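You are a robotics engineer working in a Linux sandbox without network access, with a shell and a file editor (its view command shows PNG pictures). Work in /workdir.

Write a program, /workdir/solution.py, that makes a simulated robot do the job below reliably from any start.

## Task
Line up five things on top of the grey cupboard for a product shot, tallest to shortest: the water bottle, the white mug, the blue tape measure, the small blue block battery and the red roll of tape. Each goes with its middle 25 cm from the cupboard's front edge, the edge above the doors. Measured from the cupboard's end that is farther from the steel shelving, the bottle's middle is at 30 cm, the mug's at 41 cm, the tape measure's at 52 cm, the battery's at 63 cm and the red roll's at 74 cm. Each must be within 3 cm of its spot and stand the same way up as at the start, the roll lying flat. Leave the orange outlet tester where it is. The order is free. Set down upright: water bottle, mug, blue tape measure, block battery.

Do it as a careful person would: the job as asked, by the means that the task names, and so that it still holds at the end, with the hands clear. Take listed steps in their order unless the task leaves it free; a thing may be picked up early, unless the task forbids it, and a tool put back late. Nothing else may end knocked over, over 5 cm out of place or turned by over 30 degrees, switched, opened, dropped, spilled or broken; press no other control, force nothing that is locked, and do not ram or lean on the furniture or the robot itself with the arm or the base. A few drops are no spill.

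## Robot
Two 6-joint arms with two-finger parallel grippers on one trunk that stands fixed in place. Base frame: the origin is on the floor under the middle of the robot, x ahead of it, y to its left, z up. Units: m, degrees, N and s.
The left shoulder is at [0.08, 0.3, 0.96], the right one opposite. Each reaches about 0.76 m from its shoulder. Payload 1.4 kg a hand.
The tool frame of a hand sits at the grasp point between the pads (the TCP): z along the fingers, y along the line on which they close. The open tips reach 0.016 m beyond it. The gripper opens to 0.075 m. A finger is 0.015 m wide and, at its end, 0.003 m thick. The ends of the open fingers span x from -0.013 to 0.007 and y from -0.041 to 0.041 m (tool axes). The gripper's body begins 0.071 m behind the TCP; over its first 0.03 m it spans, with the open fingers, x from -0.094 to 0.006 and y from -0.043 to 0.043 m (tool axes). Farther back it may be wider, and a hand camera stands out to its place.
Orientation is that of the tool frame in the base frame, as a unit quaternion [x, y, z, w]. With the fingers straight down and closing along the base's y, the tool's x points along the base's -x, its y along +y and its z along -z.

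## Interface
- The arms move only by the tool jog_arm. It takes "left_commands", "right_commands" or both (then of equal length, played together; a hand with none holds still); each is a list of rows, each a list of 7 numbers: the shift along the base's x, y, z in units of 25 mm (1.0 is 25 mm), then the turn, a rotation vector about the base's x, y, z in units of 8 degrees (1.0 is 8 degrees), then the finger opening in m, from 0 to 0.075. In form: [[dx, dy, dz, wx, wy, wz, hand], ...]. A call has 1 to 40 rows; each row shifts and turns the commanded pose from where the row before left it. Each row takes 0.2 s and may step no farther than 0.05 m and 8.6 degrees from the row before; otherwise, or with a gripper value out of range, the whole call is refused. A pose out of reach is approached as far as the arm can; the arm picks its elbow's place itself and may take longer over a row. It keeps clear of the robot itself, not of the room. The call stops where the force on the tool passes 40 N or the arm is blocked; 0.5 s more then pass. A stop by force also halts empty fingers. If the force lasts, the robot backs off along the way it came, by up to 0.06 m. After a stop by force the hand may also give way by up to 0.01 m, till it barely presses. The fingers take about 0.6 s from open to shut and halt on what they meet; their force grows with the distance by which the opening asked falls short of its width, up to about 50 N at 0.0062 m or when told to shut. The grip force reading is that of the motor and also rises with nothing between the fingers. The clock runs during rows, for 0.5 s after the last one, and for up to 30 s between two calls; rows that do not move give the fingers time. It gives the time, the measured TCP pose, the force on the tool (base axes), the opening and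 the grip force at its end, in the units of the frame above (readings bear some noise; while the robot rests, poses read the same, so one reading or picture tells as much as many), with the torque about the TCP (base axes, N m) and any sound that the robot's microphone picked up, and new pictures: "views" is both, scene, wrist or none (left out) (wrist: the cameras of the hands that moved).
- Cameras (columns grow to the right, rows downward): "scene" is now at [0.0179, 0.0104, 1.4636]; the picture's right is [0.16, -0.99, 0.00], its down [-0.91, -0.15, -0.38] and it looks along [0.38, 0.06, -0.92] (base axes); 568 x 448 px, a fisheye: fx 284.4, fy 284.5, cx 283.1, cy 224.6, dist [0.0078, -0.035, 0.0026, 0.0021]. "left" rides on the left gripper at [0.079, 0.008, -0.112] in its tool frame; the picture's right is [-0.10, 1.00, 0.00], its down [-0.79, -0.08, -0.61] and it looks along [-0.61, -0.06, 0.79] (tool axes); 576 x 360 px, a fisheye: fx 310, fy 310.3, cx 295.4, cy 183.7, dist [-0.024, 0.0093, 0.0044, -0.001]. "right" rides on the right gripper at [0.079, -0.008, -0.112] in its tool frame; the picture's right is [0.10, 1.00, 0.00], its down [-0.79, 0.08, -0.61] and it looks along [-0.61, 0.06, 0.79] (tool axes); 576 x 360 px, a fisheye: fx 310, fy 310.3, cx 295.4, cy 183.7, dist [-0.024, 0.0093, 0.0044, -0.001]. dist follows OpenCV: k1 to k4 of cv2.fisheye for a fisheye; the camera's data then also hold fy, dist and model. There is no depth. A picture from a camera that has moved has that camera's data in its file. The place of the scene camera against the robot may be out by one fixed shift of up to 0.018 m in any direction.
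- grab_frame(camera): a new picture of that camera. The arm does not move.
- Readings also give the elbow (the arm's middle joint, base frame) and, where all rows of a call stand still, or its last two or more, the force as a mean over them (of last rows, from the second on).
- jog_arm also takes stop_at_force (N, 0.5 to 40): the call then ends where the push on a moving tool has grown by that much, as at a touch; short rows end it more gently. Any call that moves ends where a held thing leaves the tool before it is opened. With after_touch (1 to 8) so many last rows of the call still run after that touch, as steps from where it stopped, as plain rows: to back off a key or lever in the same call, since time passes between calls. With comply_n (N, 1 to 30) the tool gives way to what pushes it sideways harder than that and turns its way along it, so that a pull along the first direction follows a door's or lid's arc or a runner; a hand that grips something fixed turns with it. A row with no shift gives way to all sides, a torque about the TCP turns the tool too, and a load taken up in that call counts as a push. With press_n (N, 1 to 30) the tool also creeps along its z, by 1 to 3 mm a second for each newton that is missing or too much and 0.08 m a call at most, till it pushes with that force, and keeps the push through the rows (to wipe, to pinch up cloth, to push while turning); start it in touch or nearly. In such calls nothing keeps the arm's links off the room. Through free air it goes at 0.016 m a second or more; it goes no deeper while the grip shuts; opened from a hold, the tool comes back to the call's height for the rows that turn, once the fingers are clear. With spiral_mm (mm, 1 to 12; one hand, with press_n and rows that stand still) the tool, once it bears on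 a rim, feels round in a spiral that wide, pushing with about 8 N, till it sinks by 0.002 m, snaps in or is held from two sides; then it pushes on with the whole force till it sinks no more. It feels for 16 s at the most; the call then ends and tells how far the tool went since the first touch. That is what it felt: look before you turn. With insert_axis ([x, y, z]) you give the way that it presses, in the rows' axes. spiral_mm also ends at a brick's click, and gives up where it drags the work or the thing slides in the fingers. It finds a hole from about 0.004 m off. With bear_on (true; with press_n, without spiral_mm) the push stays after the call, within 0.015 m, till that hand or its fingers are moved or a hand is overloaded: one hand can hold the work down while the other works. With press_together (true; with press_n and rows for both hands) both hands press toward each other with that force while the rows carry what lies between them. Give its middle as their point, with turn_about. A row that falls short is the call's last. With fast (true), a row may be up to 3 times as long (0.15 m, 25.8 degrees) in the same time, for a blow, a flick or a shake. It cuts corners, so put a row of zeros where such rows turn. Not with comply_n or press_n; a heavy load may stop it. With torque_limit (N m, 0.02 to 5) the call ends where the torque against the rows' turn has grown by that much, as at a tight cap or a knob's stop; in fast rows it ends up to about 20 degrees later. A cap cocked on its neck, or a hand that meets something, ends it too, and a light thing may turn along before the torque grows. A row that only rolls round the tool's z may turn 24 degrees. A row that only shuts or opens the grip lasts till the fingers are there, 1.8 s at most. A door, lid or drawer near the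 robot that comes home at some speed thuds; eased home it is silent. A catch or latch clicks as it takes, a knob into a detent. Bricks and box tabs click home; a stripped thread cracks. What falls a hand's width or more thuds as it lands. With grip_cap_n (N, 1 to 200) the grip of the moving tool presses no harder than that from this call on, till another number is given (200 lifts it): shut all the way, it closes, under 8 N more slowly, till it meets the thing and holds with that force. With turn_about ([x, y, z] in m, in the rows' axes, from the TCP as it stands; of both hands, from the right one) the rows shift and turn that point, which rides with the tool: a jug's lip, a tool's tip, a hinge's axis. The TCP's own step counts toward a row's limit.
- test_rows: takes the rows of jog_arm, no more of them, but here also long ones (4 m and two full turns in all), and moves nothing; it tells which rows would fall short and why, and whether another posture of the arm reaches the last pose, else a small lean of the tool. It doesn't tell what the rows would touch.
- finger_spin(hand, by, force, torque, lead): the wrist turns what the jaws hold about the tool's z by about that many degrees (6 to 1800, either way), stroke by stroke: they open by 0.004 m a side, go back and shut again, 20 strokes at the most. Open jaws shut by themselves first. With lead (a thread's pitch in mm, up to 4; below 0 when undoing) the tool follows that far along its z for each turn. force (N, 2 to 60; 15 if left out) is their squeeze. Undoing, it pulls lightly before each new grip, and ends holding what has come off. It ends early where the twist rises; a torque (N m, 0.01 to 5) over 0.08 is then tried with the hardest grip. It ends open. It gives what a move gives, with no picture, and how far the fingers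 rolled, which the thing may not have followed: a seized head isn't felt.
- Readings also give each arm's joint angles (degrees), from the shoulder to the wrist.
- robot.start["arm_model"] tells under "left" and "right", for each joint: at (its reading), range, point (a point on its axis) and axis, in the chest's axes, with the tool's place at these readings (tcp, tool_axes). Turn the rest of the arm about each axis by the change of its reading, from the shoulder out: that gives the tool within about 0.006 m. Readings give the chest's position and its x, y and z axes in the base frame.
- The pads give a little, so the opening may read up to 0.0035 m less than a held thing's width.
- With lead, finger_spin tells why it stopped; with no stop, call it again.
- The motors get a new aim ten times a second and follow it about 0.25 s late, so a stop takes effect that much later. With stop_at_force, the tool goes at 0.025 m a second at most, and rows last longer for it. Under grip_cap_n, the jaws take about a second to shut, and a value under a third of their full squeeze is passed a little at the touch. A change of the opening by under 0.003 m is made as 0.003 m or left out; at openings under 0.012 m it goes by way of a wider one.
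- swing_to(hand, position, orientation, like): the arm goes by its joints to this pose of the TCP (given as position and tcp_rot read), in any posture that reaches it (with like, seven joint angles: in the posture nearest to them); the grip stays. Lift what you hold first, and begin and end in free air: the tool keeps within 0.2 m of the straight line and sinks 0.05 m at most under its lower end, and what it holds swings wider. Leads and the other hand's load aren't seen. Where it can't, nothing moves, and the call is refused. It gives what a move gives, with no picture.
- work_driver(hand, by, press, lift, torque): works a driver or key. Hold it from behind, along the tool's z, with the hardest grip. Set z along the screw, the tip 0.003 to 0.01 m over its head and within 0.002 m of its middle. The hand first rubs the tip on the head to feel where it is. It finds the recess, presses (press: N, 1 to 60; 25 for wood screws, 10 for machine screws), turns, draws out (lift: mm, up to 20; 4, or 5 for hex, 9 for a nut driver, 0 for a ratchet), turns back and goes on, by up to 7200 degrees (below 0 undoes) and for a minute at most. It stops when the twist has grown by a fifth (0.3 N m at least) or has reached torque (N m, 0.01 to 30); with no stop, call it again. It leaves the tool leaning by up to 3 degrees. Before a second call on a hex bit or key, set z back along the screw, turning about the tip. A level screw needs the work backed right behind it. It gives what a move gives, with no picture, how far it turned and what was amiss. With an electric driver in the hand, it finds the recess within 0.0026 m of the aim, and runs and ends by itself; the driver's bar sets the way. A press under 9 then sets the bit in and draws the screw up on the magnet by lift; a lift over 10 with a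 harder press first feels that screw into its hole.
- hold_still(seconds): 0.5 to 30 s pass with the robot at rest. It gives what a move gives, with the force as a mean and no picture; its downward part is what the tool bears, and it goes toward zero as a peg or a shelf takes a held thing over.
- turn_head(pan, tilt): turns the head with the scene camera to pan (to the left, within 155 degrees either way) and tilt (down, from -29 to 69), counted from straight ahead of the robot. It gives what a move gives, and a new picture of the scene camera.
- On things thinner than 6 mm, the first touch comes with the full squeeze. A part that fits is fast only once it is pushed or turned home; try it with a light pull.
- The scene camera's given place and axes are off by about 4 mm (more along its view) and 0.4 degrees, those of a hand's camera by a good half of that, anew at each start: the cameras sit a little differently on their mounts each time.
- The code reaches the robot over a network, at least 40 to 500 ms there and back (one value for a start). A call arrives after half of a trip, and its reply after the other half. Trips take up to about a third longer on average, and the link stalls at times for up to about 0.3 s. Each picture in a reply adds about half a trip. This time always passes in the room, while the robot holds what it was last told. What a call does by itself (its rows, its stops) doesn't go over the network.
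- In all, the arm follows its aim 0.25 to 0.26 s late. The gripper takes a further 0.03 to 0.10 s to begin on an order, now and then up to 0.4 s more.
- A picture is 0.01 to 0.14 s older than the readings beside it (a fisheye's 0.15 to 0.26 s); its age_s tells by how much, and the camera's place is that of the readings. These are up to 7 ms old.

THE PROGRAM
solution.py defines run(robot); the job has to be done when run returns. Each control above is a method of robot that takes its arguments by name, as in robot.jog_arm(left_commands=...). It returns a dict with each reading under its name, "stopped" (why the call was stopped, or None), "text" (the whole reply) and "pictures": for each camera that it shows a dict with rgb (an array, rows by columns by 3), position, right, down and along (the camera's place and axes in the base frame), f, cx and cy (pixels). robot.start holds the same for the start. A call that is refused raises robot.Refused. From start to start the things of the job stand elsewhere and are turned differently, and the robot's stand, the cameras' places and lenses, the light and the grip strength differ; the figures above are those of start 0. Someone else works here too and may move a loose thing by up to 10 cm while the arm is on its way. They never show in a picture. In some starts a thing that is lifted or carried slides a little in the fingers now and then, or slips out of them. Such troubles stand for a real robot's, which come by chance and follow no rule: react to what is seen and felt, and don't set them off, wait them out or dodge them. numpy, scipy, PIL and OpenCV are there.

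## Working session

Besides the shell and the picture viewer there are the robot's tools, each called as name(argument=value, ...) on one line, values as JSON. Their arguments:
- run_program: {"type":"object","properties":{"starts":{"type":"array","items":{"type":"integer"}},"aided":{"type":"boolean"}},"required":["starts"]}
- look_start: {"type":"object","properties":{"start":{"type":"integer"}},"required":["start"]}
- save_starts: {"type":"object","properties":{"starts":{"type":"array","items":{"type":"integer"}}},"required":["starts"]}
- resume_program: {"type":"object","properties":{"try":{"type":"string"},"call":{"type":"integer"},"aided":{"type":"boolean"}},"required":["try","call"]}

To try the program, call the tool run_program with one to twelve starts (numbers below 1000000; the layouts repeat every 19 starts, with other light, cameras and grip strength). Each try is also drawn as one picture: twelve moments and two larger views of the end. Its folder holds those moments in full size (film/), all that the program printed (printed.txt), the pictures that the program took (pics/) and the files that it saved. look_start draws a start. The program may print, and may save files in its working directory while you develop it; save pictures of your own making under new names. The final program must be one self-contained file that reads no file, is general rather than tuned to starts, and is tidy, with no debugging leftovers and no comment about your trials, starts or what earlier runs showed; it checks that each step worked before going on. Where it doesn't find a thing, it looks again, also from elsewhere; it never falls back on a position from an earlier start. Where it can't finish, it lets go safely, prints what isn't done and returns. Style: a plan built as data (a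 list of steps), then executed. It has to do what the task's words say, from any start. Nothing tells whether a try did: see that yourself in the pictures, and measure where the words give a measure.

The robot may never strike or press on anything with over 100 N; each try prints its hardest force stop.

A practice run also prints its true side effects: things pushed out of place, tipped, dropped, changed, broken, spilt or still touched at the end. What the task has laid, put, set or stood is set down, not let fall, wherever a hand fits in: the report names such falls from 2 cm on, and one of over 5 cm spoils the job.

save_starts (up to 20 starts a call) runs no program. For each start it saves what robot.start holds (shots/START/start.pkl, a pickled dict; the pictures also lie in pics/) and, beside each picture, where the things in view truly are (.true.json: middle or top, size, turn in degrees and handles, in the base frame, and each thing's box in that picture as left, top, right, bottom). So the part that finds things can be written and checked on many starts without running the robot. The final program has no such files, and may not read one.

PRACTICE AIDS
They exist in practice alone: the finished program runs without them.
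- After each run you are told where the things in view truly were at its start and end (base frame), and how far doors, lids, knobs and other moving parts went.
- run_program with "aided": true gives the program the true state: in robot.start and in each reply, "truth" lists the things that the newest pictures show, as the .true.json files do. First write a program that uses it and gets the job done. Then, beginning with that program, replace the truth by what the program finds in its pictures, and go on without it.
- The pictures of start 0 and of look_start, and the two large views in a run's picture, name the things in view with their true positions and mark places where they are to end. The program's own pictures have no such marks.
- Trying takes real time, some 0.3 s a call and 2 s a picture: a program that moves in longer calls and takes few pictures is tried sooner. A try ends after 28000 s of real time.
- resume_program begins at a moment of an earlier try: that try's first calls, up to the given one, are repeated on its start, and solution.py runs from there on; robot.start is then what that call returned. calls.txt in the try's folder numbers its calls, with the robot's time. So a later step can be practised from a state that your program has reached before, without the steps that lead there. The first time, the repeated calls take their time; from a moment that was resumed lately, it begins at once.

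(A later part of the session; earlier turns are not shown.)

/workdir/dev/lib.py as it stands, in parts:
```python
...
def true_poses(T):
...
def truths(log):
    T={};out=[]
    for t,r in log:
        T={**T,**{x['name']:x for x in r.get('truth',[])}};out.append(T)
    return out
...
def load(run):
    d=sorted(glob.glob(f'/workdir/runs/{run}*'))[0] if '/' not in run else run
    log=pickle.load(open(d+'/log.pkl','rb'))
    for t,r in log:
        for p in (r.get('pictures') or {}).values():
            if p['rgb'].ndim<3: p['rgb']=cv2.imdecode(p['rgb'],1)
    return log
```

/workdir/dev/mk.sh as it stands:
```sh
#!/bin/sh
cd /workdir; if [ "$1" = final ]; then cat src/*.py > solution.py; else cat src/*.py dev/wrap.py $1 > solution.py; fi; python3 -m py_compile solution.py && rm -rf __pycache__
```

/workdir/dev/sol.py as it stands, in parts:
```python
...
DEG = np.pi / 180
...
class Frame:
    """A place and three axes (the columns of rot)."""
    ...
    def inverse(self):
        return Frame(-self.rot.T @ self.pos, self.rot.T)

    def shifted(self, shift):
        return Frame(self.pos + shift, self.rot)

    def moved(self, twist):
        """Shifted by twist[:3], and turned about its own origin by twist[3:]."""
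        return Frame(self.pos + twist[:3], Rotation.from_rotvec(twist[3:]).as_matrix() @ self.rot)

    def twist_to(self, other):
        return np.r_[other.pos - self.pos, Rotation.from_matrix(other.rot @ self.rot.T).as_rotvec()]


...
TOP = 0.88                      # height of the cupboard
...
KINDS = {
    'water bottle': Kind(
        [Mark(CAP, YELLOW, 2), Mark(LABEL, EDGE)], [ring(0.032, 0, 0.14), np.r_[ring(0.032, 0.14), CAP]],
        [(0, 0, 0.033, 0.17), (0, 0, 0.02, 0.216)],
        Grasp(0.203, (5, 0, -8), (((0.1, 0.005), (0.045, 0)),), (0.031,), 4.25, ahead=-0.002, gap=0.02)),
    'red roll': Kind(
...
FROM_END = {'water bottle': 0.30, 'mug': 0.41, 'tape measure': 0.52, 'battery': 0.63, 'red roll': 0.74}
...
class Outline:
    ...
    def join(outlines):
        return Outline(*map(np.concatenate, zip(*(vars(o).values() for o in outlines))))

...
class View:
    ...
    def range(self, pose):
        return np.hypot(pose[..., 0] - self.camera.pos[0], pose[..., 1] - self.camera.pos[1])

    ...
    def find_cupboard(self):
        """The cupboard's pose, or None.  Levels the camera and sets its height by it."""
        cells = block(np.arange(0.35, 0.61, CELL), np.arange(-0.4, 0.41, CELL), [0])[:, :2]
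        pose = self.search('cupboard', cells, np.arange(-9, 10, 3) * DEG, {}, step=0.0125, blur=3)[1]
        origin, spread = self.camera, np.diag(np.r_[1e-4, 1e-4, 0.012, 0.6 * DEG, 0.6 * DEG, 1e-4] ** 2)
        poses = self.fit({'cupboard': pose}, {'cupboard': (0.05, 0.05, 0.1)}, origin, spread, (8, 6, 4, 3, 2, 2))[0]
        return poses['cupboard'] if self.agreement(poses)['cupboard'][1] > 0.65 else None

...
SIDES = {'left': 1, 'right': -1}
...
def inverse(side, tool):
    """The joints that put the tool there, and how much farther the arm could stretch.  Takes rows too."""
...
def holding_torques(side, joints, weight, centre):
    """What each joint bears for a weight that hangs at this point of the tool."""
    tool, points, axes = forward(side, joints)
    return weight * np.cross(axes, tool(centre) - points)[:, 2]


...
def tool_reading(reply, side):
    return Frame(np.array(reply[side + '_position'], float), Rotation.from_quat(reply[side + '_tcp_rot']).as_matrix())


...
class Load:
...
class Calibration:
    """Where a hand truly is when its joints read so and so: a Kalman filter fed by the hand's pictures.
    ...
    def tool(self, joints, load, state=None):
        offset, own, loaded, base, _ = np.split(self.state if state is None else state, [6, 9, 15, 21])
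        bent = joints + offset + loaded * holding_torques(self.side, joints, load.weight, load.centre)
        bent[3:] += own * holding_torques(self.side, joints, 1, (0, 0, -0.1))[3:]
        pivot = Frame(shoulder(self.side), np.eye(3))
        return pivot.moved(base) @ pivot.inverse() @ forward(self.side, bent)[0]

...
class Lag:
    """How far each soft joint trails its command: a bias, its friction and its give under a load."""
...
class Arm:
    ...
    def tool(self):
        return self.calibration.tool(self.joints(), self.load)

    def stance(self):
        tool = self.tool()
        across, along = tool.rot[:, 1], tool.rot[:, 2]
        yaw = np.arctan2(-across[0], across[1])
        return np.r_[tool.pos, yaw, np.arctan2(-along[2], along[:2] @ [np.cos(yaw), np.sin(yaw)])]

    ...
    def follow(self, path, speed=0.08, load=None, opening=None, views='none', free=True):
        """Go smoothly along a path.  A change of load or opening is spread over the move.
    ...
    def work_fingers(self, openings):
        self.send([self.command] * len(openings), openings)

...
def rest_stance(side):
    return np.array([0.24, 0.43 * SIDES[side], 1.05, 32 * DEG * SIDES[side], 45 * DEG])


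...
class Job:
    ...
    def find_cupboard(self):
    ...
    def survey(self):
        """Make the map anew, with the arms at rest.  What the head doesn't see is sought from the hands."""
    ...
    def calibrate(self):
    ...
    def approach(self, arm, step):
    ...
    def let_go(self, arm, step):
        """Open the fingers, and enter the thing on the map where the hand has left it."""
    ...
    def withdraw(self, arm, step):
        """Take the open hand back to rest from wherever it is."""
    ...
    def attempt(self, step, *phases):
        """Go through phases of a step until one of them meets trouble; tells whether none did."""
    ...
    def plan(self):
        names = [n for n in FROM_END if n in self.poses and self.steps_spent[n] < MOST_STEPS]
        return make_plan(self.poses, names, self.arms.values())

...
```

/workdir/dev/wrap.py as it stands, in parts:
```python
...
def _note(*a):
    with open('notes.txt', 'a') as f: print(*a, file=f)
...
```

```bash
cd /workdir/dev; cat > x2.py <<'E'
def _work(self):
    for arm in self.arms.values():
        arm.follow([arm.aim + [-0.04, 0, 0.09, 0, -10 * DEG], rest_stance(arm.side)], speed=0.15)
    self.find_cupboard(); self.survey(); self.calibrate()
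    step=[s for s in self.plan() if s.name=='water bottle'][0]; arm=self.arms[step.side]; self.approach(arm,step)
    arm.work_fingers([.05,.04,.03,0,0,0]); grip=arm.stance(); s=arm.side
    def up():
        for k in range(5):
            if arm.load.weight: return
            try: arm.aim=arm.stance(); arm.follow([grip+[0,0,.01,0,0],grip+[0,.02*(-1)**k,.022,0,0]],load=Load(4.25,(0,0,0)),free=False,speed=.03)
            except Trouble as t: _note('X relift stop')
    def test(tag,rows,**k):
        up(); a=tool_reading(arm.reply,s); t0=arm.reply['clock']
        for r in rows: arm.command=arm.command.moved(np.r_[np.array(r[:3])*1e-3,np.array(r[3:] or [0,0,0])*DEG])
        arm.reply=self.robot.jog_arm(**{s+'_commands':[[*(np.array(r[:3])/25).tolist(),*(np.array(r[3:] or [0,0,0])/8).tolist(),0] for r in rows]},**k)
        b=tool_reading(arm.reply,s)
        _note('X',tag,'STOP' if arm.reply['stopped'] else 'ok','lag before %.0f'%(1e3*np.linalg.norm(arm.command.pos-a.pos)),'after %.0f'%(1e3*np.linalg.norm(arm.command.pos-b.pos)),'moved',((b.pos-a.pos)*1e3).round(1),'z %.0f'%(1e3*(arm.stance()[2]-grip[2])),'dt %.1f'%(arm.reply['clock']-t0))
        if arm.reply['stopped']:
            arm.command=Frame(np.r_[b.pos[:2],a.pos[2]],a.rot); arm.load=Load()
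    Z=[0,0,0]
    for rep in range(2):
        test('zero1',[Z]); test('zero3',[Z]*3); test('zero8',[Z]*8)
        test('up1',[[0,0,1],Z]); test('up3',[[0,0,3],Z,Z]); test('down4',[[0,0,-4],Z,Z])
        test('side+still',[[0,5,0]]*4+[Z]*5); test('side',[[0,-5,0]]*4)
        test('side+1',[[0,5,0]]*4+[Z]); test('side-1',[[0,-5,0]]*4+[Z]*2)
        test('up10+still',[[0,0,5]]*2+[Z]*4); test('down10+still',[[0,0,-5]]*2+[Z]*4)
        test('force zero',[Z]*4,stop_at_force=30); test('force side',[[0,5,0]]*2+[[0,-5,0]]*2+[Z]*4,stop_at_force=30)
    self.grip=grip; self.attempt(step,self.set_down); self.let_go(arm,step); self.withdraw(arm,step)
Job.work=_work
E
./mk.sh dev/x2.py
```

```text
(no output)
```

run_program(starts=[2], aided=true)

```text
start 2: the program ran to its end; ended at 131 s after 57 calls; force stops 0; side effects: none; picture: runs/010_start2/film.png
truly, at the start (base frame, m): water bottle middle [0.586, 0.054, 0.986], turned 158.0 degrees; gear cupboard top top [0.683, -0.15, 0.88], turned -90.0 degrees; mug middle [0.616, -0.15, 0.927], turned 0.0 degrees; tape measure middle [0.656, -0.336, 0.913], turned 0.0 degrees; insulating tape middle [0.495, -0.215, 0.889], turned 91.0 degrees; outlet tester middle [0.56, 0.234, 0.894], turned 0.0 degrees; right gear cupboard door middle [0.457, -0.399, 0.68], turned to 0.0 degrees (shut 0.0, open 108.0); left gear cupboard door middle [0.457, 0.099, 0.68], turned to 0.0 degrees (shut 0.0, open 108.0); lid middle [0.586, 0.054, 1.09], turned 158.0 degrees
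truly, at the end (base frame, m): water bottle middle [0.589, 0.074, 0.986], turned 158.0 degrees; gear cupboard top top [0.683, -0.15, 0.88], turned -90.0 degrees; mug middle [0.616, -0.15, 0.927], turned 0.0 degrees; tape measure middle [0.656, -0.336, 0.913], turned 0.0 degrees; block battery middle [0.524, -0.364, 0.904], turned 63.0 degrees; insulating tape middle [0.495, -0.215, 0.889], turned 91.0 degrees; outlet tester middle [0.56, 0.234, 0.894], turned 0.0 degrees; right gear cupboard door middle [0.457, -0.399, 0.68], turned to 0.0 degrees (shut 0.0, open 108.0)
truly, parts that move: right gear cupboard door turns from 0 (shut) to 108 (open) degrees: 0 at the start, 0 to 0 on the way, 0 at the end; left gear cupboard door turns from 0 (shut) to 108 (open) degrees: 0 at the start, 0 to 0 on the way, 0 at the end
Not done: water bottle, mug, tape measure, battery, red roll
```

```bash
cd /workdir; grep -h "^X" runs/010_start2/notes.txt
```

```text
X zero1 ok lag before 66 after 66 moved [0.1 0.1 0.1] z 8 dt 1.0
X zero3 ok lag before 66 after 66 moved [-0.1 -0.2  0.2] z 9 dt 1.4
X zero8 ok lag before 66 after 65 moved [0.  0.  0.3] z 9 dt 2.3
X up1 ok lag before 66 after 66 moved [0.  0.  0.2] z 9 dt 1.3
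X up3 ok lag before 69 after 65 moved [ 0.6 -0.2  4.1] z 13 dt 1.3
X down4 ok lag before 61 after 60 moved [-0.5 -0.3  0.9] z 14 dt 1.4
X side+still ok lag before 64 after 59 moved [ 1.  20.5  0.7] z 15 dt 2.6
X side ok lag before 62 after 56 moved [ -5.6 -16.8   3.2] z 18 dt 1.6
X side+1 ok lag before 59 after 60 moved [ 5.5 16.6 -3.8] z 14 dt 1.7
X side-1 ok lag before 63 after 55 moved [ -5.1 -15.9   4.9] z 19 dt 2.0
X up10+still ok lag before 65 after 53 moved [ 1.7 -1.2 12.5] z 31 dt 2.0
X down10+still ok lag before 43 after 43 moved [ 0.3  0.  -0.5] z 31 dt 1.9
X force zero ok lag before 43 after 43 moved [ 0.1 -0.1 -0.4] z 30 dt 1.6
X force side ok lag before 43 after 51 moved [-0.1  2.4 -7.1] z 23 dt 2.3
X zero1 ok lag before 51 after 51 moved [ 0.  -0.1  0. ] z 23 dt 1.0
X zero3 ok lag before 51 after 51 moved [ 0.  -0.1  0. ] z 23 dt 1.4
X zero8 ok lag before 51 after 51 moved [-0.3 -0.7 -0.3] z 23 dt 2.3
X up1 ok lag before 52 after 51 moved [-0.5 -1.1  0.6] z 24 dt 1.2
X up3 ok lag before 54 after 51 moved [ 0.3 -0.2  2.9] z 27 dt 1.4
X down4 ok lag before 47 after 48 moved [-0.1 -0.2 -0.2] z 26 dt 1.3
X side+still ok lag before 51 after 61 moved [  3.8  16.8 -13.5] z 13 dt 2.6
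X side ok lag before 64 after 56 moved [ -4.7 -15.    4.9] z 18 dt 1.6
X side+1 ok lag before 59 after 59 moved [ 5.  15.2 -3. ] z 15 dt 1.8
X side-1 ok lag before 62 after 56 moved [ -5.3 -16.2   3.3] z 18 dt 2.0
X up10+still ok lag before 66 after 53 moved [ 1.9 -0.9 12.7] z 31 dt 2.0
X down10+still ok lag before 43 after 44 moved [ 0.4 -0.2 -1.3] z 29 dt 1.9
X force zero ok lag before 44 after 45 moved [-0.1  0.  -0.2] z 29 dt 1.6
X force side ok lag before 45 after 52 moved [-1.1  1.1 -7.3] z 22 dt 2.4
```

```bash
cd /workdir/dev; cat > bl2.py <<'E'
from lib import *
out=[]
for run in sorted(glob.glob('/workdir/runs/00[679]*')+glob.glob('/workdir/runs/010*')):
    log=load(run); T=truths(log); s='left'; c=tool_reading(log[0][1],s); prev=log[0][1]
    for i,(t,r) in enumerate(log):
        rows=r.get('args',{}).get(s+'_commands')
        if rows:
            c0=c
            for row in rows: c=c.moved(np.array(row[:6])*([.025]*3+[8*DEG]*3))
            m=tool_reading(r,s); p=tool_reading(prev,s); st=bool(r['stopped'])
            if st: m=p
            tw=m.twist_to(c); lastrow=np.linalg.norm(rows[-1][:3])*25
            if np.linalg.norm(tw[:3])>.047 or st:
                out.append((st,np.linalg.norm(tw[:3]),'%s %d %s n%d lag %.0f %.1f'%(run[14:].replace('_start','/'),i,t[:4],len(rows),1e3*np.linalg.norm(tw[:3]),np.linalg.norm(tw[3:])/DEG),((inverse(s,c)[0]-inverse(s,m)[0])/DEG).round(1)[1:4].tolist(),'cmd',((c.pos-c0.pos)*1e3).round().astype(int).tolist(),'mv',((m.pos-p.pos)*1e3).round(1).tolist(),'last %.0f'%lastrow,'z %.0f'%(1e3*(T[i-st]['water bottle']['centre'][2]-.986))))
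            if st: break
        prev=r
for o in sorted(out):
    if o[0] or (np.linalg.norm(o[7])<2.6 and not o[2].startswith('010')): print(*o[:1],*o[2:])
E
python3 bl2.py
```

```text
False 009/12 32 set_ n4 lag 50 7.3 [-2.3, -0.3, -4.7] cmd [1, 0, -16] mv [0.9, 0.6, -0.7] last 7 z 1
False 009/11 33 set_ n3 lag 50 6.6 [-2.4, -0.7, -3.5] cmd [0, -1, -13] mv [-0.4, -0.9, -0.8] last 5 z 1
False 009/9 22 take n3 lag 52 9.1 [-1.3, -1.5, -6.3] cmd [0, 0, 17] mv [0.3, 0.4, 0.7] last 4 z 1
False 009/10 21 take n3 lag 53 9.1 [-1.1, -1.7, -6.3] cmd [-1, 0, 16] mv [0.3, 0.1, 1.2] last 4 z 1
False 009/12 21 take n3 lag 53 9.2 [-1.3, -1.6, -6.3] cmd [0, 0, 15] mv [-0.2, -0.6, 0.8] last 4 z 1
False 007/6 19 take n4 lag 53 8.4 [-1.8, -1.1, -5.6] cmd [0, 0, -11] mv [0.0, 0.3, -0.8] last 0 z 16
False 009/7 21 take n3 lag 54 9.5 [-1.3, -1.4, -6.7] cmd [-1, 1, 17] mv [0.1, 0.0, 1.2] last 4 z 1
False 009/9 23 take n3 lag 54 9.5 [-1.4, -1.4, -6.7] cmd [0, 0, 3] mv [0.2, -0.3, 1.1] last 0 z 2
False 009/5 23 take n4 lag 54 9.2 [-1.3, -1.7, -6.2] cmd [0, 0, 8] mv [0.1, -0.3, 0.4] last 0 z 1
False 009/10 22 take n3 lag 55 9.1 [-1.2, -1.9, -5.9] cmd [0, 0, 4] mv [0.4, 0.1, 1.3] last 0 z 2
False 009/11 22 take n3 lag 55 9.3 [-1.3, -1.7, -6.3] cmd [-1, 0, 17] mv [0.1, -0.2, 1.2] last 4 z 1
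False 009/12 22 take n3 lag 56 9.6 [-1.4, -1.7, -6.5] cmd [0, 0, 3] mv [0.0, -0.5, 0.7] last 0 z 1
False 009/11 23 take n3 lag 57 9.4 [-1.4, -1.7, -6.2] cmd [0, 0, 4] mv [0.8, 0.4, 2.0] last 0 z 3
False 009/10 24 take n2 lag 60 9.4 [-1.9, -2.0, -5.5] cmd [0, 0, 1] mv [-0.2, -0.4, 0.2] last 0 z 12
False 009/5 25 take n2 lag 60 9.1 [-1.9, -2.3, -4.9] cmd [0, 0, 1] mv [0.4, 0.6, 0.4] last 0 z 12
False 009/9 31 set_ n3 lag 61 10.0 [-2.9, 1.1, -8.1] cmd [0, 0, -4] mv [0.6, -0.5, 1.1] last 0 z 5
False 009/10 26 take n4 lag 62 9.7 [-2.6, -0.9, -6.2] cmd [-2, 0, -5] mv [-0.6, -0.7, -1.0] last 0 z 13
False 009/11 32 set_ n4 lag 62 8.9 [-2.7, -0.7, -5.5] cmd [0, 0, -8] mv [-0.7, 0.0, -0.8] last 0 z 1
False 009/10 27 take n4 lag 63 9.6 [-2.9, -0.8, -5.9] cmd [-1, 1, 1] mv [0.1, 0.3, 0.1] last 0 z 13
False 009/10 25 take n4 lag 65 10.2 [-2.3, -1.6, -6.3] cmd [-1, 1, 7] mv [0.8, 0.5, 2.4] last 0 z 14
False 009/9 25 take n2 lag 65 9.9 [-2.6, -1.8, -5.5] cmd [0, 0, 1] mv [0.4, -0.5, 1.7] last 0 z 6
False 009/11 26 take n4 lag 66 9.7 [-2.2, -2.2, -5.3] cmd [-1, 1, 5] mv [0.5, 0.9, 0.0] last 0 z 13
False 009/5 26 take n4 lag 67 10.0 [-2.3, -2.2, -5.5] cmd [-2, -1, 5] mv [-0.7, 0.0, -1.4] last 0 z 10
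False 009/12 25 take n4 lag 70 10.6 [-2.9, -2.0, -5.7] cmd [-1, 2, 10] mv [0.3, 0.3, 1.4] last 0 z 10
False 009/11 27 take n4 lag 71 10.6 [-2.5, -2.1, -6.1] cmd [-1, 0, 7] mv [0.1, -0.4, 2.2] last 0 z 15
True 009/8 21 take n2 lag 48 8.3 [-1.6, -0.6, -6.0] cmd [-1, 1, 15] mv [0.0, 0.0, 0.0] last 7 z 1
True 009/3 21 take n3 lag 53 9.2 [-1.4, -1.5, -6.4] cmd [-1, 0, 16] mv [0.0, 0.0, 0.0] last 4 z 1
True 009/7 22 take n3 lag 58 10.1 [-1.5, -1.5, -7.1] cmd [0, 0, 4] mv [0.0, 0.0, 0.0] last 0 z 1
True 009/10 30 brin n4 lag 59 9.2 [-3.2, 1.4, -7.4] cmd [-3, 1, 8] mv [0.0, 0.0, 0.0] last 0 z 23
True 009/5 27 take n4 lag 74 11.2 [-2.6, -2.2, -6.4] cmd [-1, -1, 7] mv [0.0, 0.0, 0.0] last 0 z 10
True 007/3 28 take n11 lag 88 11.3 [-3.2, -5.1, -3.0] cmd [-3, 4, 89] mv [0.0, 0.0, 0.0] last 0 z 1
True 007/5 20 take n11 lag 95 11.9 [-3.2, -5.5, -3.1] cmd [-2, 2, 83] mv [0.0, 0.0, 0.0] last 0 z 1
```

```bash
cd /workdir/dev; cat > bl3.py <<'E'
from lib import *
out=[]
for run in sorted(glob.glob('/workdir/runs/00[679]*')+glob.glob('/workdir/runs/010*')):
    log=load(run); T=truths(log); s='left'; c=tool_reading(log[0][1],s); prev=log[0][1]; cal=Calibration(s); off=0; best=None
    for i,(t,r) in enumerate(log):
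        if 'map' in r: off=np.r_[(r['map']['cupboard']-true_poses(T[i])['cupboard'])[:2],0]
        if 'dev' in r and r['dev']['side']==s: cal.state=r['dev']['cal'].copy(); cal.state[9:15]=-.1*Lag.GIVE
        rows=r.get('args',{}).get(s+'_commands')
        if rows:
            for row in rows: c=c.moved(np.array(row[:6])*([.025]*3+[8*DEG]*3))
            m=tool_reading(r,s); p=tool_reading(prev,s); st=bool(r['stopped'])
            if st: m=p
            tw=m.twist_to(c); tr=cal.tool(inverse(s,m)[0],Load(4.25*min(1,np.linalg.norm(tw[:3])/.055))).shifted(-off).twist_to(c)
            row=(round(1e3*np.linalg.norm(tr[:3])),round(np.linalg.norm(tr[3:])/DEG,1),round(1e3*np.linalg.norm(tw[:3])),i)
            if st: print(run[14:],'STOP',row,'max ok',best); break
            best=row if best is None else tuple(map(max,best,row))
        prev=r
    else: print(run[14:],'none','max ok',best)
E
python3 bl3.py | sed 's/np.float64//g'
```

```text
006_start1 none max ok (71, (11.2), 65, 26)
007_start0 none max ok (20, (6.2), 4, 8)
007_start2 none max ok (76, (12.7), 65, 27)
007_start3 STOP (113, (16.6), 88, 28) max ok (25, (5.3), 6, 27)
007_start4 none max ok (84, (14.1), 67, 26)
007_start5 STOP (111, (15.6), 95, 20) max ok (24, (5.6), 12, 19)
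007_start6 none max ok (70, (11.2), 63, 28)
009_start10 STOP (69, (11.1), 59, 30) max ok (76, (12.3), 65, 29)
009_start11 none max ok (80, (12.6), 71, 41)
009_start12 none max ok (67, (9.9), 70, 40)
009_start3 STOP (76, (14.1), 53, 21) max ok (59, (11.2), 37, 20)
009_start5 STOP (90, (14.9), 74, 27) max ok (83, (13.8), 67, 26)
009_start7 STOP (85, (15.9), 58, 22) max ok (81, (15.3), 54, 21)
009_start8 STOP (69, (13.1), 48, 21) max ok (53, (10.6), 33, 20)
009_start9 none max ok (65, (9.8), 69, 42)
010_start2 none max ok (77, (12.8), 66, 57)
```

run_program(starts=[3,7], aided=true)

```text
start 3: the program ran to its end; ended at 141 s after 58 calls; force stops 0; side effects: none; picture: runs/011_start3/film.png
truly, at the start (base frame, m): water bottle middle [0.528, -0.067, 0.986], turned -42.0 degrees; gear cupboard top top [0.683, -0.2, 0.88], turned -90.0 degrees; mug middle [0.659, -0.108, 0.927], turned 0.0 degrees; tape measure middle [0.609, -0.415, 0.913], turned 0.0 degrees; block battery middle [0.691, -0.462, 0.904], turned 50.0 degrees; insulating tape middle [0.523, -0.201, 0.889], turned -49.0 degrees; outlet tester middle [0.56, 0.184, 0.894], turned 0.0 degrees; right gear cupboard door middle [0.457, -0.449, 0.68], turned to 0.0 degrees (shut 0.0, open 108.0); left gear cupboard door middle [0.457, 0.049, 0.68], turned to 0.0 degrees (shut 0.0, open 108.0); lid middle [0.528, -0.067, 1.09], turned -42.0 degrees
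truly, at the end (base frame, m): water bottle middle [0.527, -0.042, 0.986], turned -42.0 degrees; gear cupboard top top [0.683, -0.2, 0.88], turned -90.0 degrees; mug middle [0.659, -0.108, 0.927], turned 0.0 degrees; tape measure middle [0.609, -0.415, 0.913], turned 0.0 degrees; block battery middle [0.691, -0.462, 0.904], turned 50.0 degrees; insulating tape middle [0.523, -0.201, 0.889], turned -49.0 degrees; right gear cupboard door middle [0.457, -0.449, 0.68], turned to 0.0 degrees (shut 0.0, open 108.0); outlet tester middle [0.56, 0.184, 0.894], turned 0.0 degrees
truly, parts that move: right gear cupboard door turns from 0 (shut) to 108 (open) degrees: 0 at the start, 0 to 0 on the way, 0 at the end; left gear cupboard door turns from 0 (shut) to 108 (open) degrees: 0 at the start, 0 to 0 on the way, 0 at the end
Not done: water bottle, mug, tape measure, battery, red roll

start 7: the program ran to its end; ended at 165 s after 60 calls; force stops 0; side effects: none; picture: runs/011_start7/film.png
truly, at the start (base frame, m): water bottle middle [0.627, 0.045, 0.986], turned -40.0 degrees; gear cupboard top top [0.683, -0.2, 0.88], turned -90.0 degrees; mug middle [0.54, -0.159, 0.927], turned 0.0 degrees; tape measure middle [0.607, -0.415, 0.913], turned 0.0 degrees; block battery middle [0.578, -0.475, 0.904], turned -166.0 degrees; insulating tape middle [0.58, -0.25, 0.889], turned 0.0 degrees; outlet tester middle [0.56, 0.184, 0.894], turned 0.0 degrees; right gear cupboard door middle [0.457, -0.449, 0.68], turned to 0.0 degrees (shut 0.0, open 108.0); left gear cupboard door middle [0.457, 0.049, 0.68], turned to 0.0 degrees (shut 0.0, open 108.0); lid middle [0.627, 0.045, 1.09], turned -40.0 degrees
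truly, at the end (base frame, m): water bottle middle [0.606, 0.035, 0.986], turned -36.0 degrees; gear cupboard top top [0.683, -0.2, 0.88], turned -90.0 degrees; mug middle [0.54, -0.159, 0.927], turned 0.0 degrees; tape measure middle [0.607, -0.415, 0.913], turned 0.0 degrees; block battery middle [0.578, -0.475, 0.904], turned -166.0 degrees; insulating tape middle [0.58, -0.25, 0.889], turned 0.0 degrees; right gear cupboard door middle [0.457, -0.449, 0.68], turned to 0.0 degrees (shut 0.0, open 108.0); outlet tester middle [0.56, 0.184, 0.894], turned 0.0 degrees
truly, parts that move: right gear cupboard door turns from 0 (shut) to 108 (open) degrees: 0 at the start, 0 to 0 on the way, 0 at the end; left gear cupboard door turns from 0 (shut) to 108 (open) degrees: 0 at the start, 0 to 0 on the way, 0 at the end
the left arm: stopped in row 3 (left hand): the arm was blocked; the commanded pose is now the measured one
Not done: water bottle, mug, tape measure, battery, red roll
```

```bash
cd /workdir; grep -h "^X" runs/011_start3/notes.txt | cut -c3-; echo; grep -h "^X" runs/011_start7/notes.txt | cut -c3-
```

```text
zero1 ok lag before 57 after 57 moved [0.  0.1 0. ] z 12 dt 1.0
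zero3 ok lag before 57 after 57 moved [-0.1  0.1 -0.1] z 12 dt 1.3
zero8 ok lag before 57 after 57 moved [0.  0.1 0. ] z 12 dt 2.3
up1 ok lag before 58 after 58 moved [0.  0.2 0.5] z 12 dt 1.1
up3 STOP lag before 61 after 76 moved [ -2.4   0.8 -15.8] z -3 dt 1.7
down4 ok lag before 56 after 59 moved [-0.2  0.6 -2.8] z 6 dt 1.3
side+still ok lag before 64 after 60 moved [ 0.6 19.6 -0.3] z 6 dt 2.4
side ok lag before 62 after 52 moved [ -3.3 -14.4   7.4] z 13 dt 1.6
side+1 ok lag before 55 after 62 moved [ 4.9 13.7 -9.4] z 4 dt 1.7
side-1 ok lag before 64 after 50 moved [ -4.6 -14.8  11.3] z 15 dt 1.9
up10+still ok lag before 60 after 53 moved [ 1.1 -0.3  6.8] z 22 dt 1.9
down10+still STOP lag before 43 after 68 moved [ -3.    1.6 -25. ] z -3 dt 2.4
force zero ok lag before 60 after 60 moved [ 0.   0.1 -0.1] z 9 dt 1.5
force side ok lag before 60 after 59 moved [-1.1  5.9  1.5] z 10 dt 2.4
zero1 ok lag before 59 after 59 moved [ 0.  -0.1  0.1] z 11 dt 0.9
zero3 ok lag before 59 after 58 moved [-0.1 -0.1  0.1] z 11 dt 1.3
zero8 ok lag before 58 after 58 moved [ 0.  -0.2  0.2] z 11 dt 2.3
up1 ok lag before 59 after 59 moved [-0.1  0.   0.5] z 11 dt 1.1
up3 ok lag before 62 after 62 moved [-0.6 -0.7 -0.6] z 11 dt 1.3
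down4 STOP lag before 58 after 73 moved [ -1.9   0.7 -14.6] z -4 dt 1.8
side+still ok lag before 62 after 58 moved [ 1.3 19.5  0.1] z 12 dt 2.4
side ok lag before 60 after 48 moved [ -4.2 -15.3   9.2] z 21 dt 1.5
side+1 ok lag before 52 after 61 moved [  5.   14.3 -11.9] z 9 dt 1.8
side-1 ok lag before 62 after 48 moved [ -5.4 -13.4  11.9] z 21 dt 1.8
up10+still ok lag before 58 after 53 moved [ 1.5 -0.9  5.6] z 26 dt 1.9
down10+still STOP lag before 43 after 72 moved [ -3.4   1.8 -29.6] z -3 dt 2.4
force zero ok lag before 62 after 62 moved [0.  0.1 0. ] z 8 dt 1.5
force side STOP lag before 62 after 74 moved [ -3.3   7.2 -12.2] z -4 dt 2.8

relift stop
zero1 ok lag before 43 after 43 moved [0. 0. 0.] z 25 dt 1.0
zero3 ok lag before 43 after 43 moved [ 0.  -0.1  0.1] z 25 dt 1.3
zero8 ok lag before 43 after 42 moved [ 0.  -0.1  0.2] z 26 dt 2.3
up1 ok lag before 43 after 43 moved [0.  0.2 0.9] z 26 dt 1.1
up3 ok lag before 45 after 43 moved [ 0.5 -0.2  2.7] z 29 dt 1.3
down4 ok lag before 39 after 40 moved [-0.2  0.  -0.7] z 28 dt 1.3
side+still STOP lag before 44 after 72 moved [  2.7  17.  -32.8] z -4 dt 3.0
side ok lag before 71 after 67 moved [ -4.2 -13.8   3. ] z 1 dt 1.5
side+1 ok lag before 69 after 70 moved [ 4.5 15.2 -3.1] z -2 dt 1.7
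side-1 ok lag before 72 after 67 moved [ -4.5 -15.7   3.1] z 1 dt 1.9
up10+still ok lag before 77 after 68 moved [ 1.  -0.5  8.2] z 9 dt 1.9
down10+still STOP lag before 58 after 72 moved [ -1.6   0.8 -13.6] z -4 dt 2.4
relift stop
relift stop
relift stop
force zero ok lag before 32 after 32 moved [ 0.1 -0.2  0. ] z 36 dt 1.5
force side ok lag before 32 after 29 moved [1.2 0.1 3.8] z 40 dt 2.3
zero1 ok lag before 29 after 29 moved [ 0.  -0.1  0. ] z 40 dt 0.9
zero3 ok lag before 29 after 29 moved [0. 0. 0.] z 40 dt 1.3
zero8 ok lag before 29 after 29 moved [ 0.  -0.2  0.1] z 40 dt 2.3
up1 ok lag before 30 after 30 moved [ 0.  -0.1  0. ] z 40 dt 1.1
up3 ok lag before 33 after 31 moved [ 0.  -0.2  1.1] z 41 dt 1.2
down4 STOP lag before 28 after 67 moved [ -1.7   1.1 -40.1] z 2 dt 1.8
relift stop
side+still STOP lag before 47 after 73 moved [  2.3  15.9 -29.5] z -4 dt 3.0
side ok lag before 72 after 59 moved [ -3.5 -15.6  11.2] z 9 dt 1.5
side+1 ok lag before 62 after 70 moved [  4.1  16.8 -11.2] z -2 dt 1.7
side-1 ok lag before 73 after 62 moved [ -5.3 -17.4   8. ] z 6 dt 1.9
up10+still ok lag before 72 after 63 moved [ 1.3 -0.3  8.9] z 15 dt 1.9
down10+still STOP lag before 53 after 73 moved [ -2.2   1.1 -19.7] z -5 dt 2.5
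relift stop
force zero ok lag before 44 after 44 moved [0.  0.  0.1] z 24 dt 1.5
force side ok lag before 44 after 44 moved [0.5 1.1 0. ] z 24 dt 2.6
```

```bash
cd /workdir/dev; cat > lf2.py <<'E'
from lib import *
rows=[]
for run in sorted(glob.glob('/workdir/runs/00[679]*')):
    log=load(run); ok={s:True for s in SIDES}; tg=None; prev={}; pt=None
    for i,(t,r) in enumerate(log):
        if 'fit' in r and r['fit']['target']: tg=r['fit']['target']
        if r.get('stopped'):
            for s in SIDES:
                if s+'_commands' in r['args'] and 'blocked' in r['stopped']: ok[s]=False
        if 'dev' not in r: continue
        d=r['dev']; s=d['side']; ph=t.split('/')[0]; q,res=inverse(s,tool_reading(r,s)); qc=inverse(s,Frame(*d['command']))[0]
        lifted=d['aim'][2]>TOP+KINDS[tg].grasp.height+.008 if tg else False
        free=ph in('approach','calibrate','withdraw') or (ph in('take','bring') and d['load'][0] and lifted)
        if ok[s] and free and s in prev:
            w=KINDS[tg].grasp.weight if d['load'][0] else 0
            rows.append(dict(run=run[14:],i=i,s=s,ph=ph,first=pt!=ph,tg=tg if w else None,q=q,dq=q-prev[s],lag=qc-q,head=d['heading'],tau=holding_torques(s,q,w,d['load'][1]),res=res,err=d['stance']-d['aim']))
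        prev[s]=q; pt=ph
pickle.dump(rows,open('lagrows.pkl','wb'))
for n in FROM_END:
    E=np.array([r['err'] for r in rows if r['tg']==n and r['ph']=='bring' and r['first'] and r['run'][:3]=='009'])*[1e3,1e3,1e3,1/DEG,1/DEG]
    print(n,len(E),'after carry: mean',E.mean(0).round(1),'sd',E.std(0).round(1))
print(len(rows))
for j in range(6):
  for name,sel in [('empty',lambda r:not r['tg'])]+[(n,(lambda n:lambda r:r['tg']==n)(n)) for n in ['water bottle','mug','tape measure']]:
    R=[r for r in rows if sel(r) and abs(r['head'][j])>.9 and r['res']>.012 and r['dq'][j]*r['head'][j]>.3*DEG]
    if len(R)<4: continue
    y=np.array([r['lag'][j] for r in R])/DEG; h=np.array([r['head'][j] for r in R]); tau=np.array([r['tau'][j] for r in R])
    y0=y-tau*Lag.GIVE[j]/DEG
    print('j%d'%(j+1),name[:5],'tau %.2f'%tau.mean(),' | '.join('%+d: n%d %.2f+-%.2f'%(sg,(h*sg>0).sum(),y0[h*sg>0].mean(),y0[h*sg>0].std()) for sg in(1,-1) if (h*sg>0).any()))
E
python3 lf2.py
```

```text
water bottle 4 after carry: mean [-2.2  0.9  9.3  0.1 -0.6] sd [0.7 1.4 1.2 0.1 0.1]
mug 8 after carry: mean [-0.5  0.3  6.6 -0.1 -0.5] sd [1.  0.6 2.5 0.2 0.3]
tape measure 8 after carry: mean [-0.2 -1.   4.1 -0.1 -0.2] sd [0.7 1.1 2.9 0.3 0.3]
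battery 8 after carry: mean [ 0.2 -0.2  2.9 -0.  -0.2] sd [0.9 1.5 2.3 0.3 0.3]
red roll 8 after carry: mean [ 1.   0.9  5.2  0.3 -0.3] sd [0.9 1.  2.2 0.2 0.3]
773
j1 empty tau 0.00 +1: n153 0.19+-0.19 | -1: n247 -0.16+-0.26
j1 water tau 0.00 +1: n4 0.24+-0.05 | -1: n3 -0.19+-0.07
j1 mug tau 0.00 +1: n6 0.19+-0.11 | -1: n8 -0.23+-0.09
j1 tape  tau 0.00 +1: n7 0.24+-0.16
j2 empty tau 0.00 +1: n310 0.48+-0.26 | -1: n149 -0.63+-0.50
j2 water tau -2.77 +1: n10 0.37+-0.31 | -1: n4 -1.38+-0.06
j2 mug tau -1.55 +1: n21 0.36+-0.49 | -1: n10 -1.30+-0.17
j2 tape  tau -1.37 +1: n10 0.35+-0.37 | -1: n18 -1.38+-0.36
j3 empty tau 0.00 +1: n135 0.40+-0.43 | -1: n195 -0.48+-0.34
j3 water tau -2.08 +1: n6 0.80+-0.40 | -1: n21 -0.67+-0.56
j3 mug tau -1.12 +1: n5 0.81+-0.80 | -1: n44 -0.76+-0.70
j3 tape  tau -0.99 +1: n2 0.55+-0.10 | -1: n28 -0.60+-0.52
j4 empty tau 0.00 +1: n239 0.37+-0.33 | -1: n225 -0.53+-0.38
j4 water tau -1.02 +1: n22 0.33+-0.45 | -1: n4 -0.73+-0.24
j4 mug tau -0.49 +1: n41 -0.13+-0.57 | -1: n13 -1.00+-0.53
j4 tape  tau -0.41 +1: n27 0.10+-0.44 | -1: n7 -0.76+-0.30
j5 empty tau 0.00 +1: n140 0.32+-0.26 | -1: n195 -0.22+-0.25
j5 water tau -0.00 +1: n8 0.18+-0.12 | -1: n10 -0.14+-0.22
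j5 mug tau -0.02 +1: n14 0.21+-0.25 | -1: n11 -0.25+-0.29
j5 tape  tau -0.03 +1: n4 0.30+-0.51 | -1: n8 -0.29+-0.31
j6 empty tau 0.00 +1: n115 0.36+-0.24 | -1: n176 -0.18+-0.25
j6 water tau -0.01 +1: n6 0.18+-0.13 | -1: n4 -0.13+-0.24
j6 mug tau 0.05 +1: n7 0.31+-0.22 | -1: n12 -0.21+-0.18
j6 tape  tau 0.00 +1: n5 0.41+-0.32 | -1: n7 -0.22+-0.14
```

```bash
cd /workdir/dev; cat > lf3.py <<'E'
from lib import *
rows=pickle.load(open('lagrows.pkl','rb'))
for r in rows: r['own']=holding_torques(r['s'],r['q'],12,(-.044,0,-.14))
for j in range(4):
    R=[r for r in rows if abs(r['head'][j])>.9 and r['res']>.012 and r['dq'][j]*r['head'][j]>.3*DEG]
    y=np.array([r['lag'][j] for r in R])/DEG; h=np.array([r['head'][j] for r in R]); tau=np.array([r['tau'][j] for r in R]); own=np.array([r['own'][j] for r in R]); dq=np.array([abs(r['dq'][j]) for r in R])/DEG
    fast=np.array([r['ph'] in('calibrate',) or r['first'] and r['ph']=='approach' or not r['first'] and r['ph']=='withdraw' for r in R])
    for nm,X in [('base',[h*0+1,h,tau]),('+fric',[h*0+1,h,tau,h*abs(own+tau)]),('+own',[h*0+1,h,tau,h*abs(own+tau),own]),('+fast',[h*0+1,h,tau,h*abs(own+tau),own,h*fast])]:
        X=np.array(X).T; c=np.linalg.lstsq(X,y,rcond=None)[0]; e=y-X@c
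        g=np.array([r['run']+r['s'] for r in R]); e2=e.copy()
        for k in set(g):
            m=g==k; Z=np.c_[h[m]*0+1,h[m]]; e2[m]-=Z@np.linalg.lstsq(Z,e[m],rcond=None)[0]
        print('j%d'%(j+1),nm,c.round(3),'sd %.2f'%e.std(),'slow %.2f'%e[~fast].std(),'loaded %.2f'%e[abs(tau)>.1].std() if j else '','per-run %.2f'%e2.std())
for n in FROM_END:
    R=[r for r in rows if r['tg']==n and r['res']>.012]
    y=np.array([r['lag'][3]-.43*DEG*r['head'][3]+.08*DEG for r in R]); t=np.array([r['tau'][3] for r in R]); print(n,len(R),'weight %.2f'%(KINDS[n].grasp.weight*np.mean(y/t)*10))
E
python3 lf3.py
```

```text
j1 base [0.012 0.179 0.   ] sd 0.23 slow 0.12  per-run 0.20
j1 +fric [0.012 0.179 0.    0.   ] sd 0.23 slow 0.12  per-run 0.20
j1 +own [0.012 0.179 0.    0.    0.   ] sd 0.23 slow 0.12  per-run 0.20
j1 +fast [ 0.012  0.191  0.     0.     0.    -0.025] sd 0.23 slow 0.12  per-run 0.20
j2 base [-0.107  0.631  0.747] sd 0.39 slow 0.36 loaded 0.47 per-run 0.32
j2 +fric [-0.124 -0.038  0.882  0.142] sd 0.30 slow 0.31 loaded 0.40 per-run 0.23
j2 +own [0.152 0.035 0.808 0.131 0.065] sd 0.29 slow 0.31 loaded 0.39 per-run 0.22
j2 +fast [ 0.165  0.146  0.797  0.114  0.066 -0.082] sd 0.28 slow 0.30 loaded 0.39 per-run 0.22
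j3 base [-0.015  0.484  0.646] sd 0.53 slow 0.57 loaded 0.73 per-run 0.44
j3 +fric [-0.027 -0.122  0.542  0.148] sd 0.52 slow 0.56 loaded 0.72 per-run 0.44
j3 +own [-0.689 -0.184  0.559  0.162 -0.171] sd 0.52 slow 0.56 loaded 0.72 per-run 0.43
j3 +fast [-0.689 -0.184  0.559  0.162 -0.171  0.   ] sd 0.52 slow 0.56 loaded 0.72 per-run 0.43
j4 base [-0.098  0.442  6.097] sd 0.43 slow 0.48 loaded 0.55 per-run 0.38
j4 +fric [-0.092  0.327  6.19   0.115] sd 0.42 slow 0.48 loaded 0.55 per-run 0.38
j4 +own [-0.057  0.321  6.181  0.119  0.038] sd 0.42 slow 0.48 loaded 0.55 per-run 0.38
j4 +fast [-0.068  0.301  6.186  0.132  0.026  0.017] sd 0.42 slow 0.48 loaded 0.55 per-run 0.38
water bottle 38 weight 4.26
mug 58 weight 3.00
tape measure 39 weight 2.69
battery 40 weight 0.43
red roll 31 weight 0.52
```

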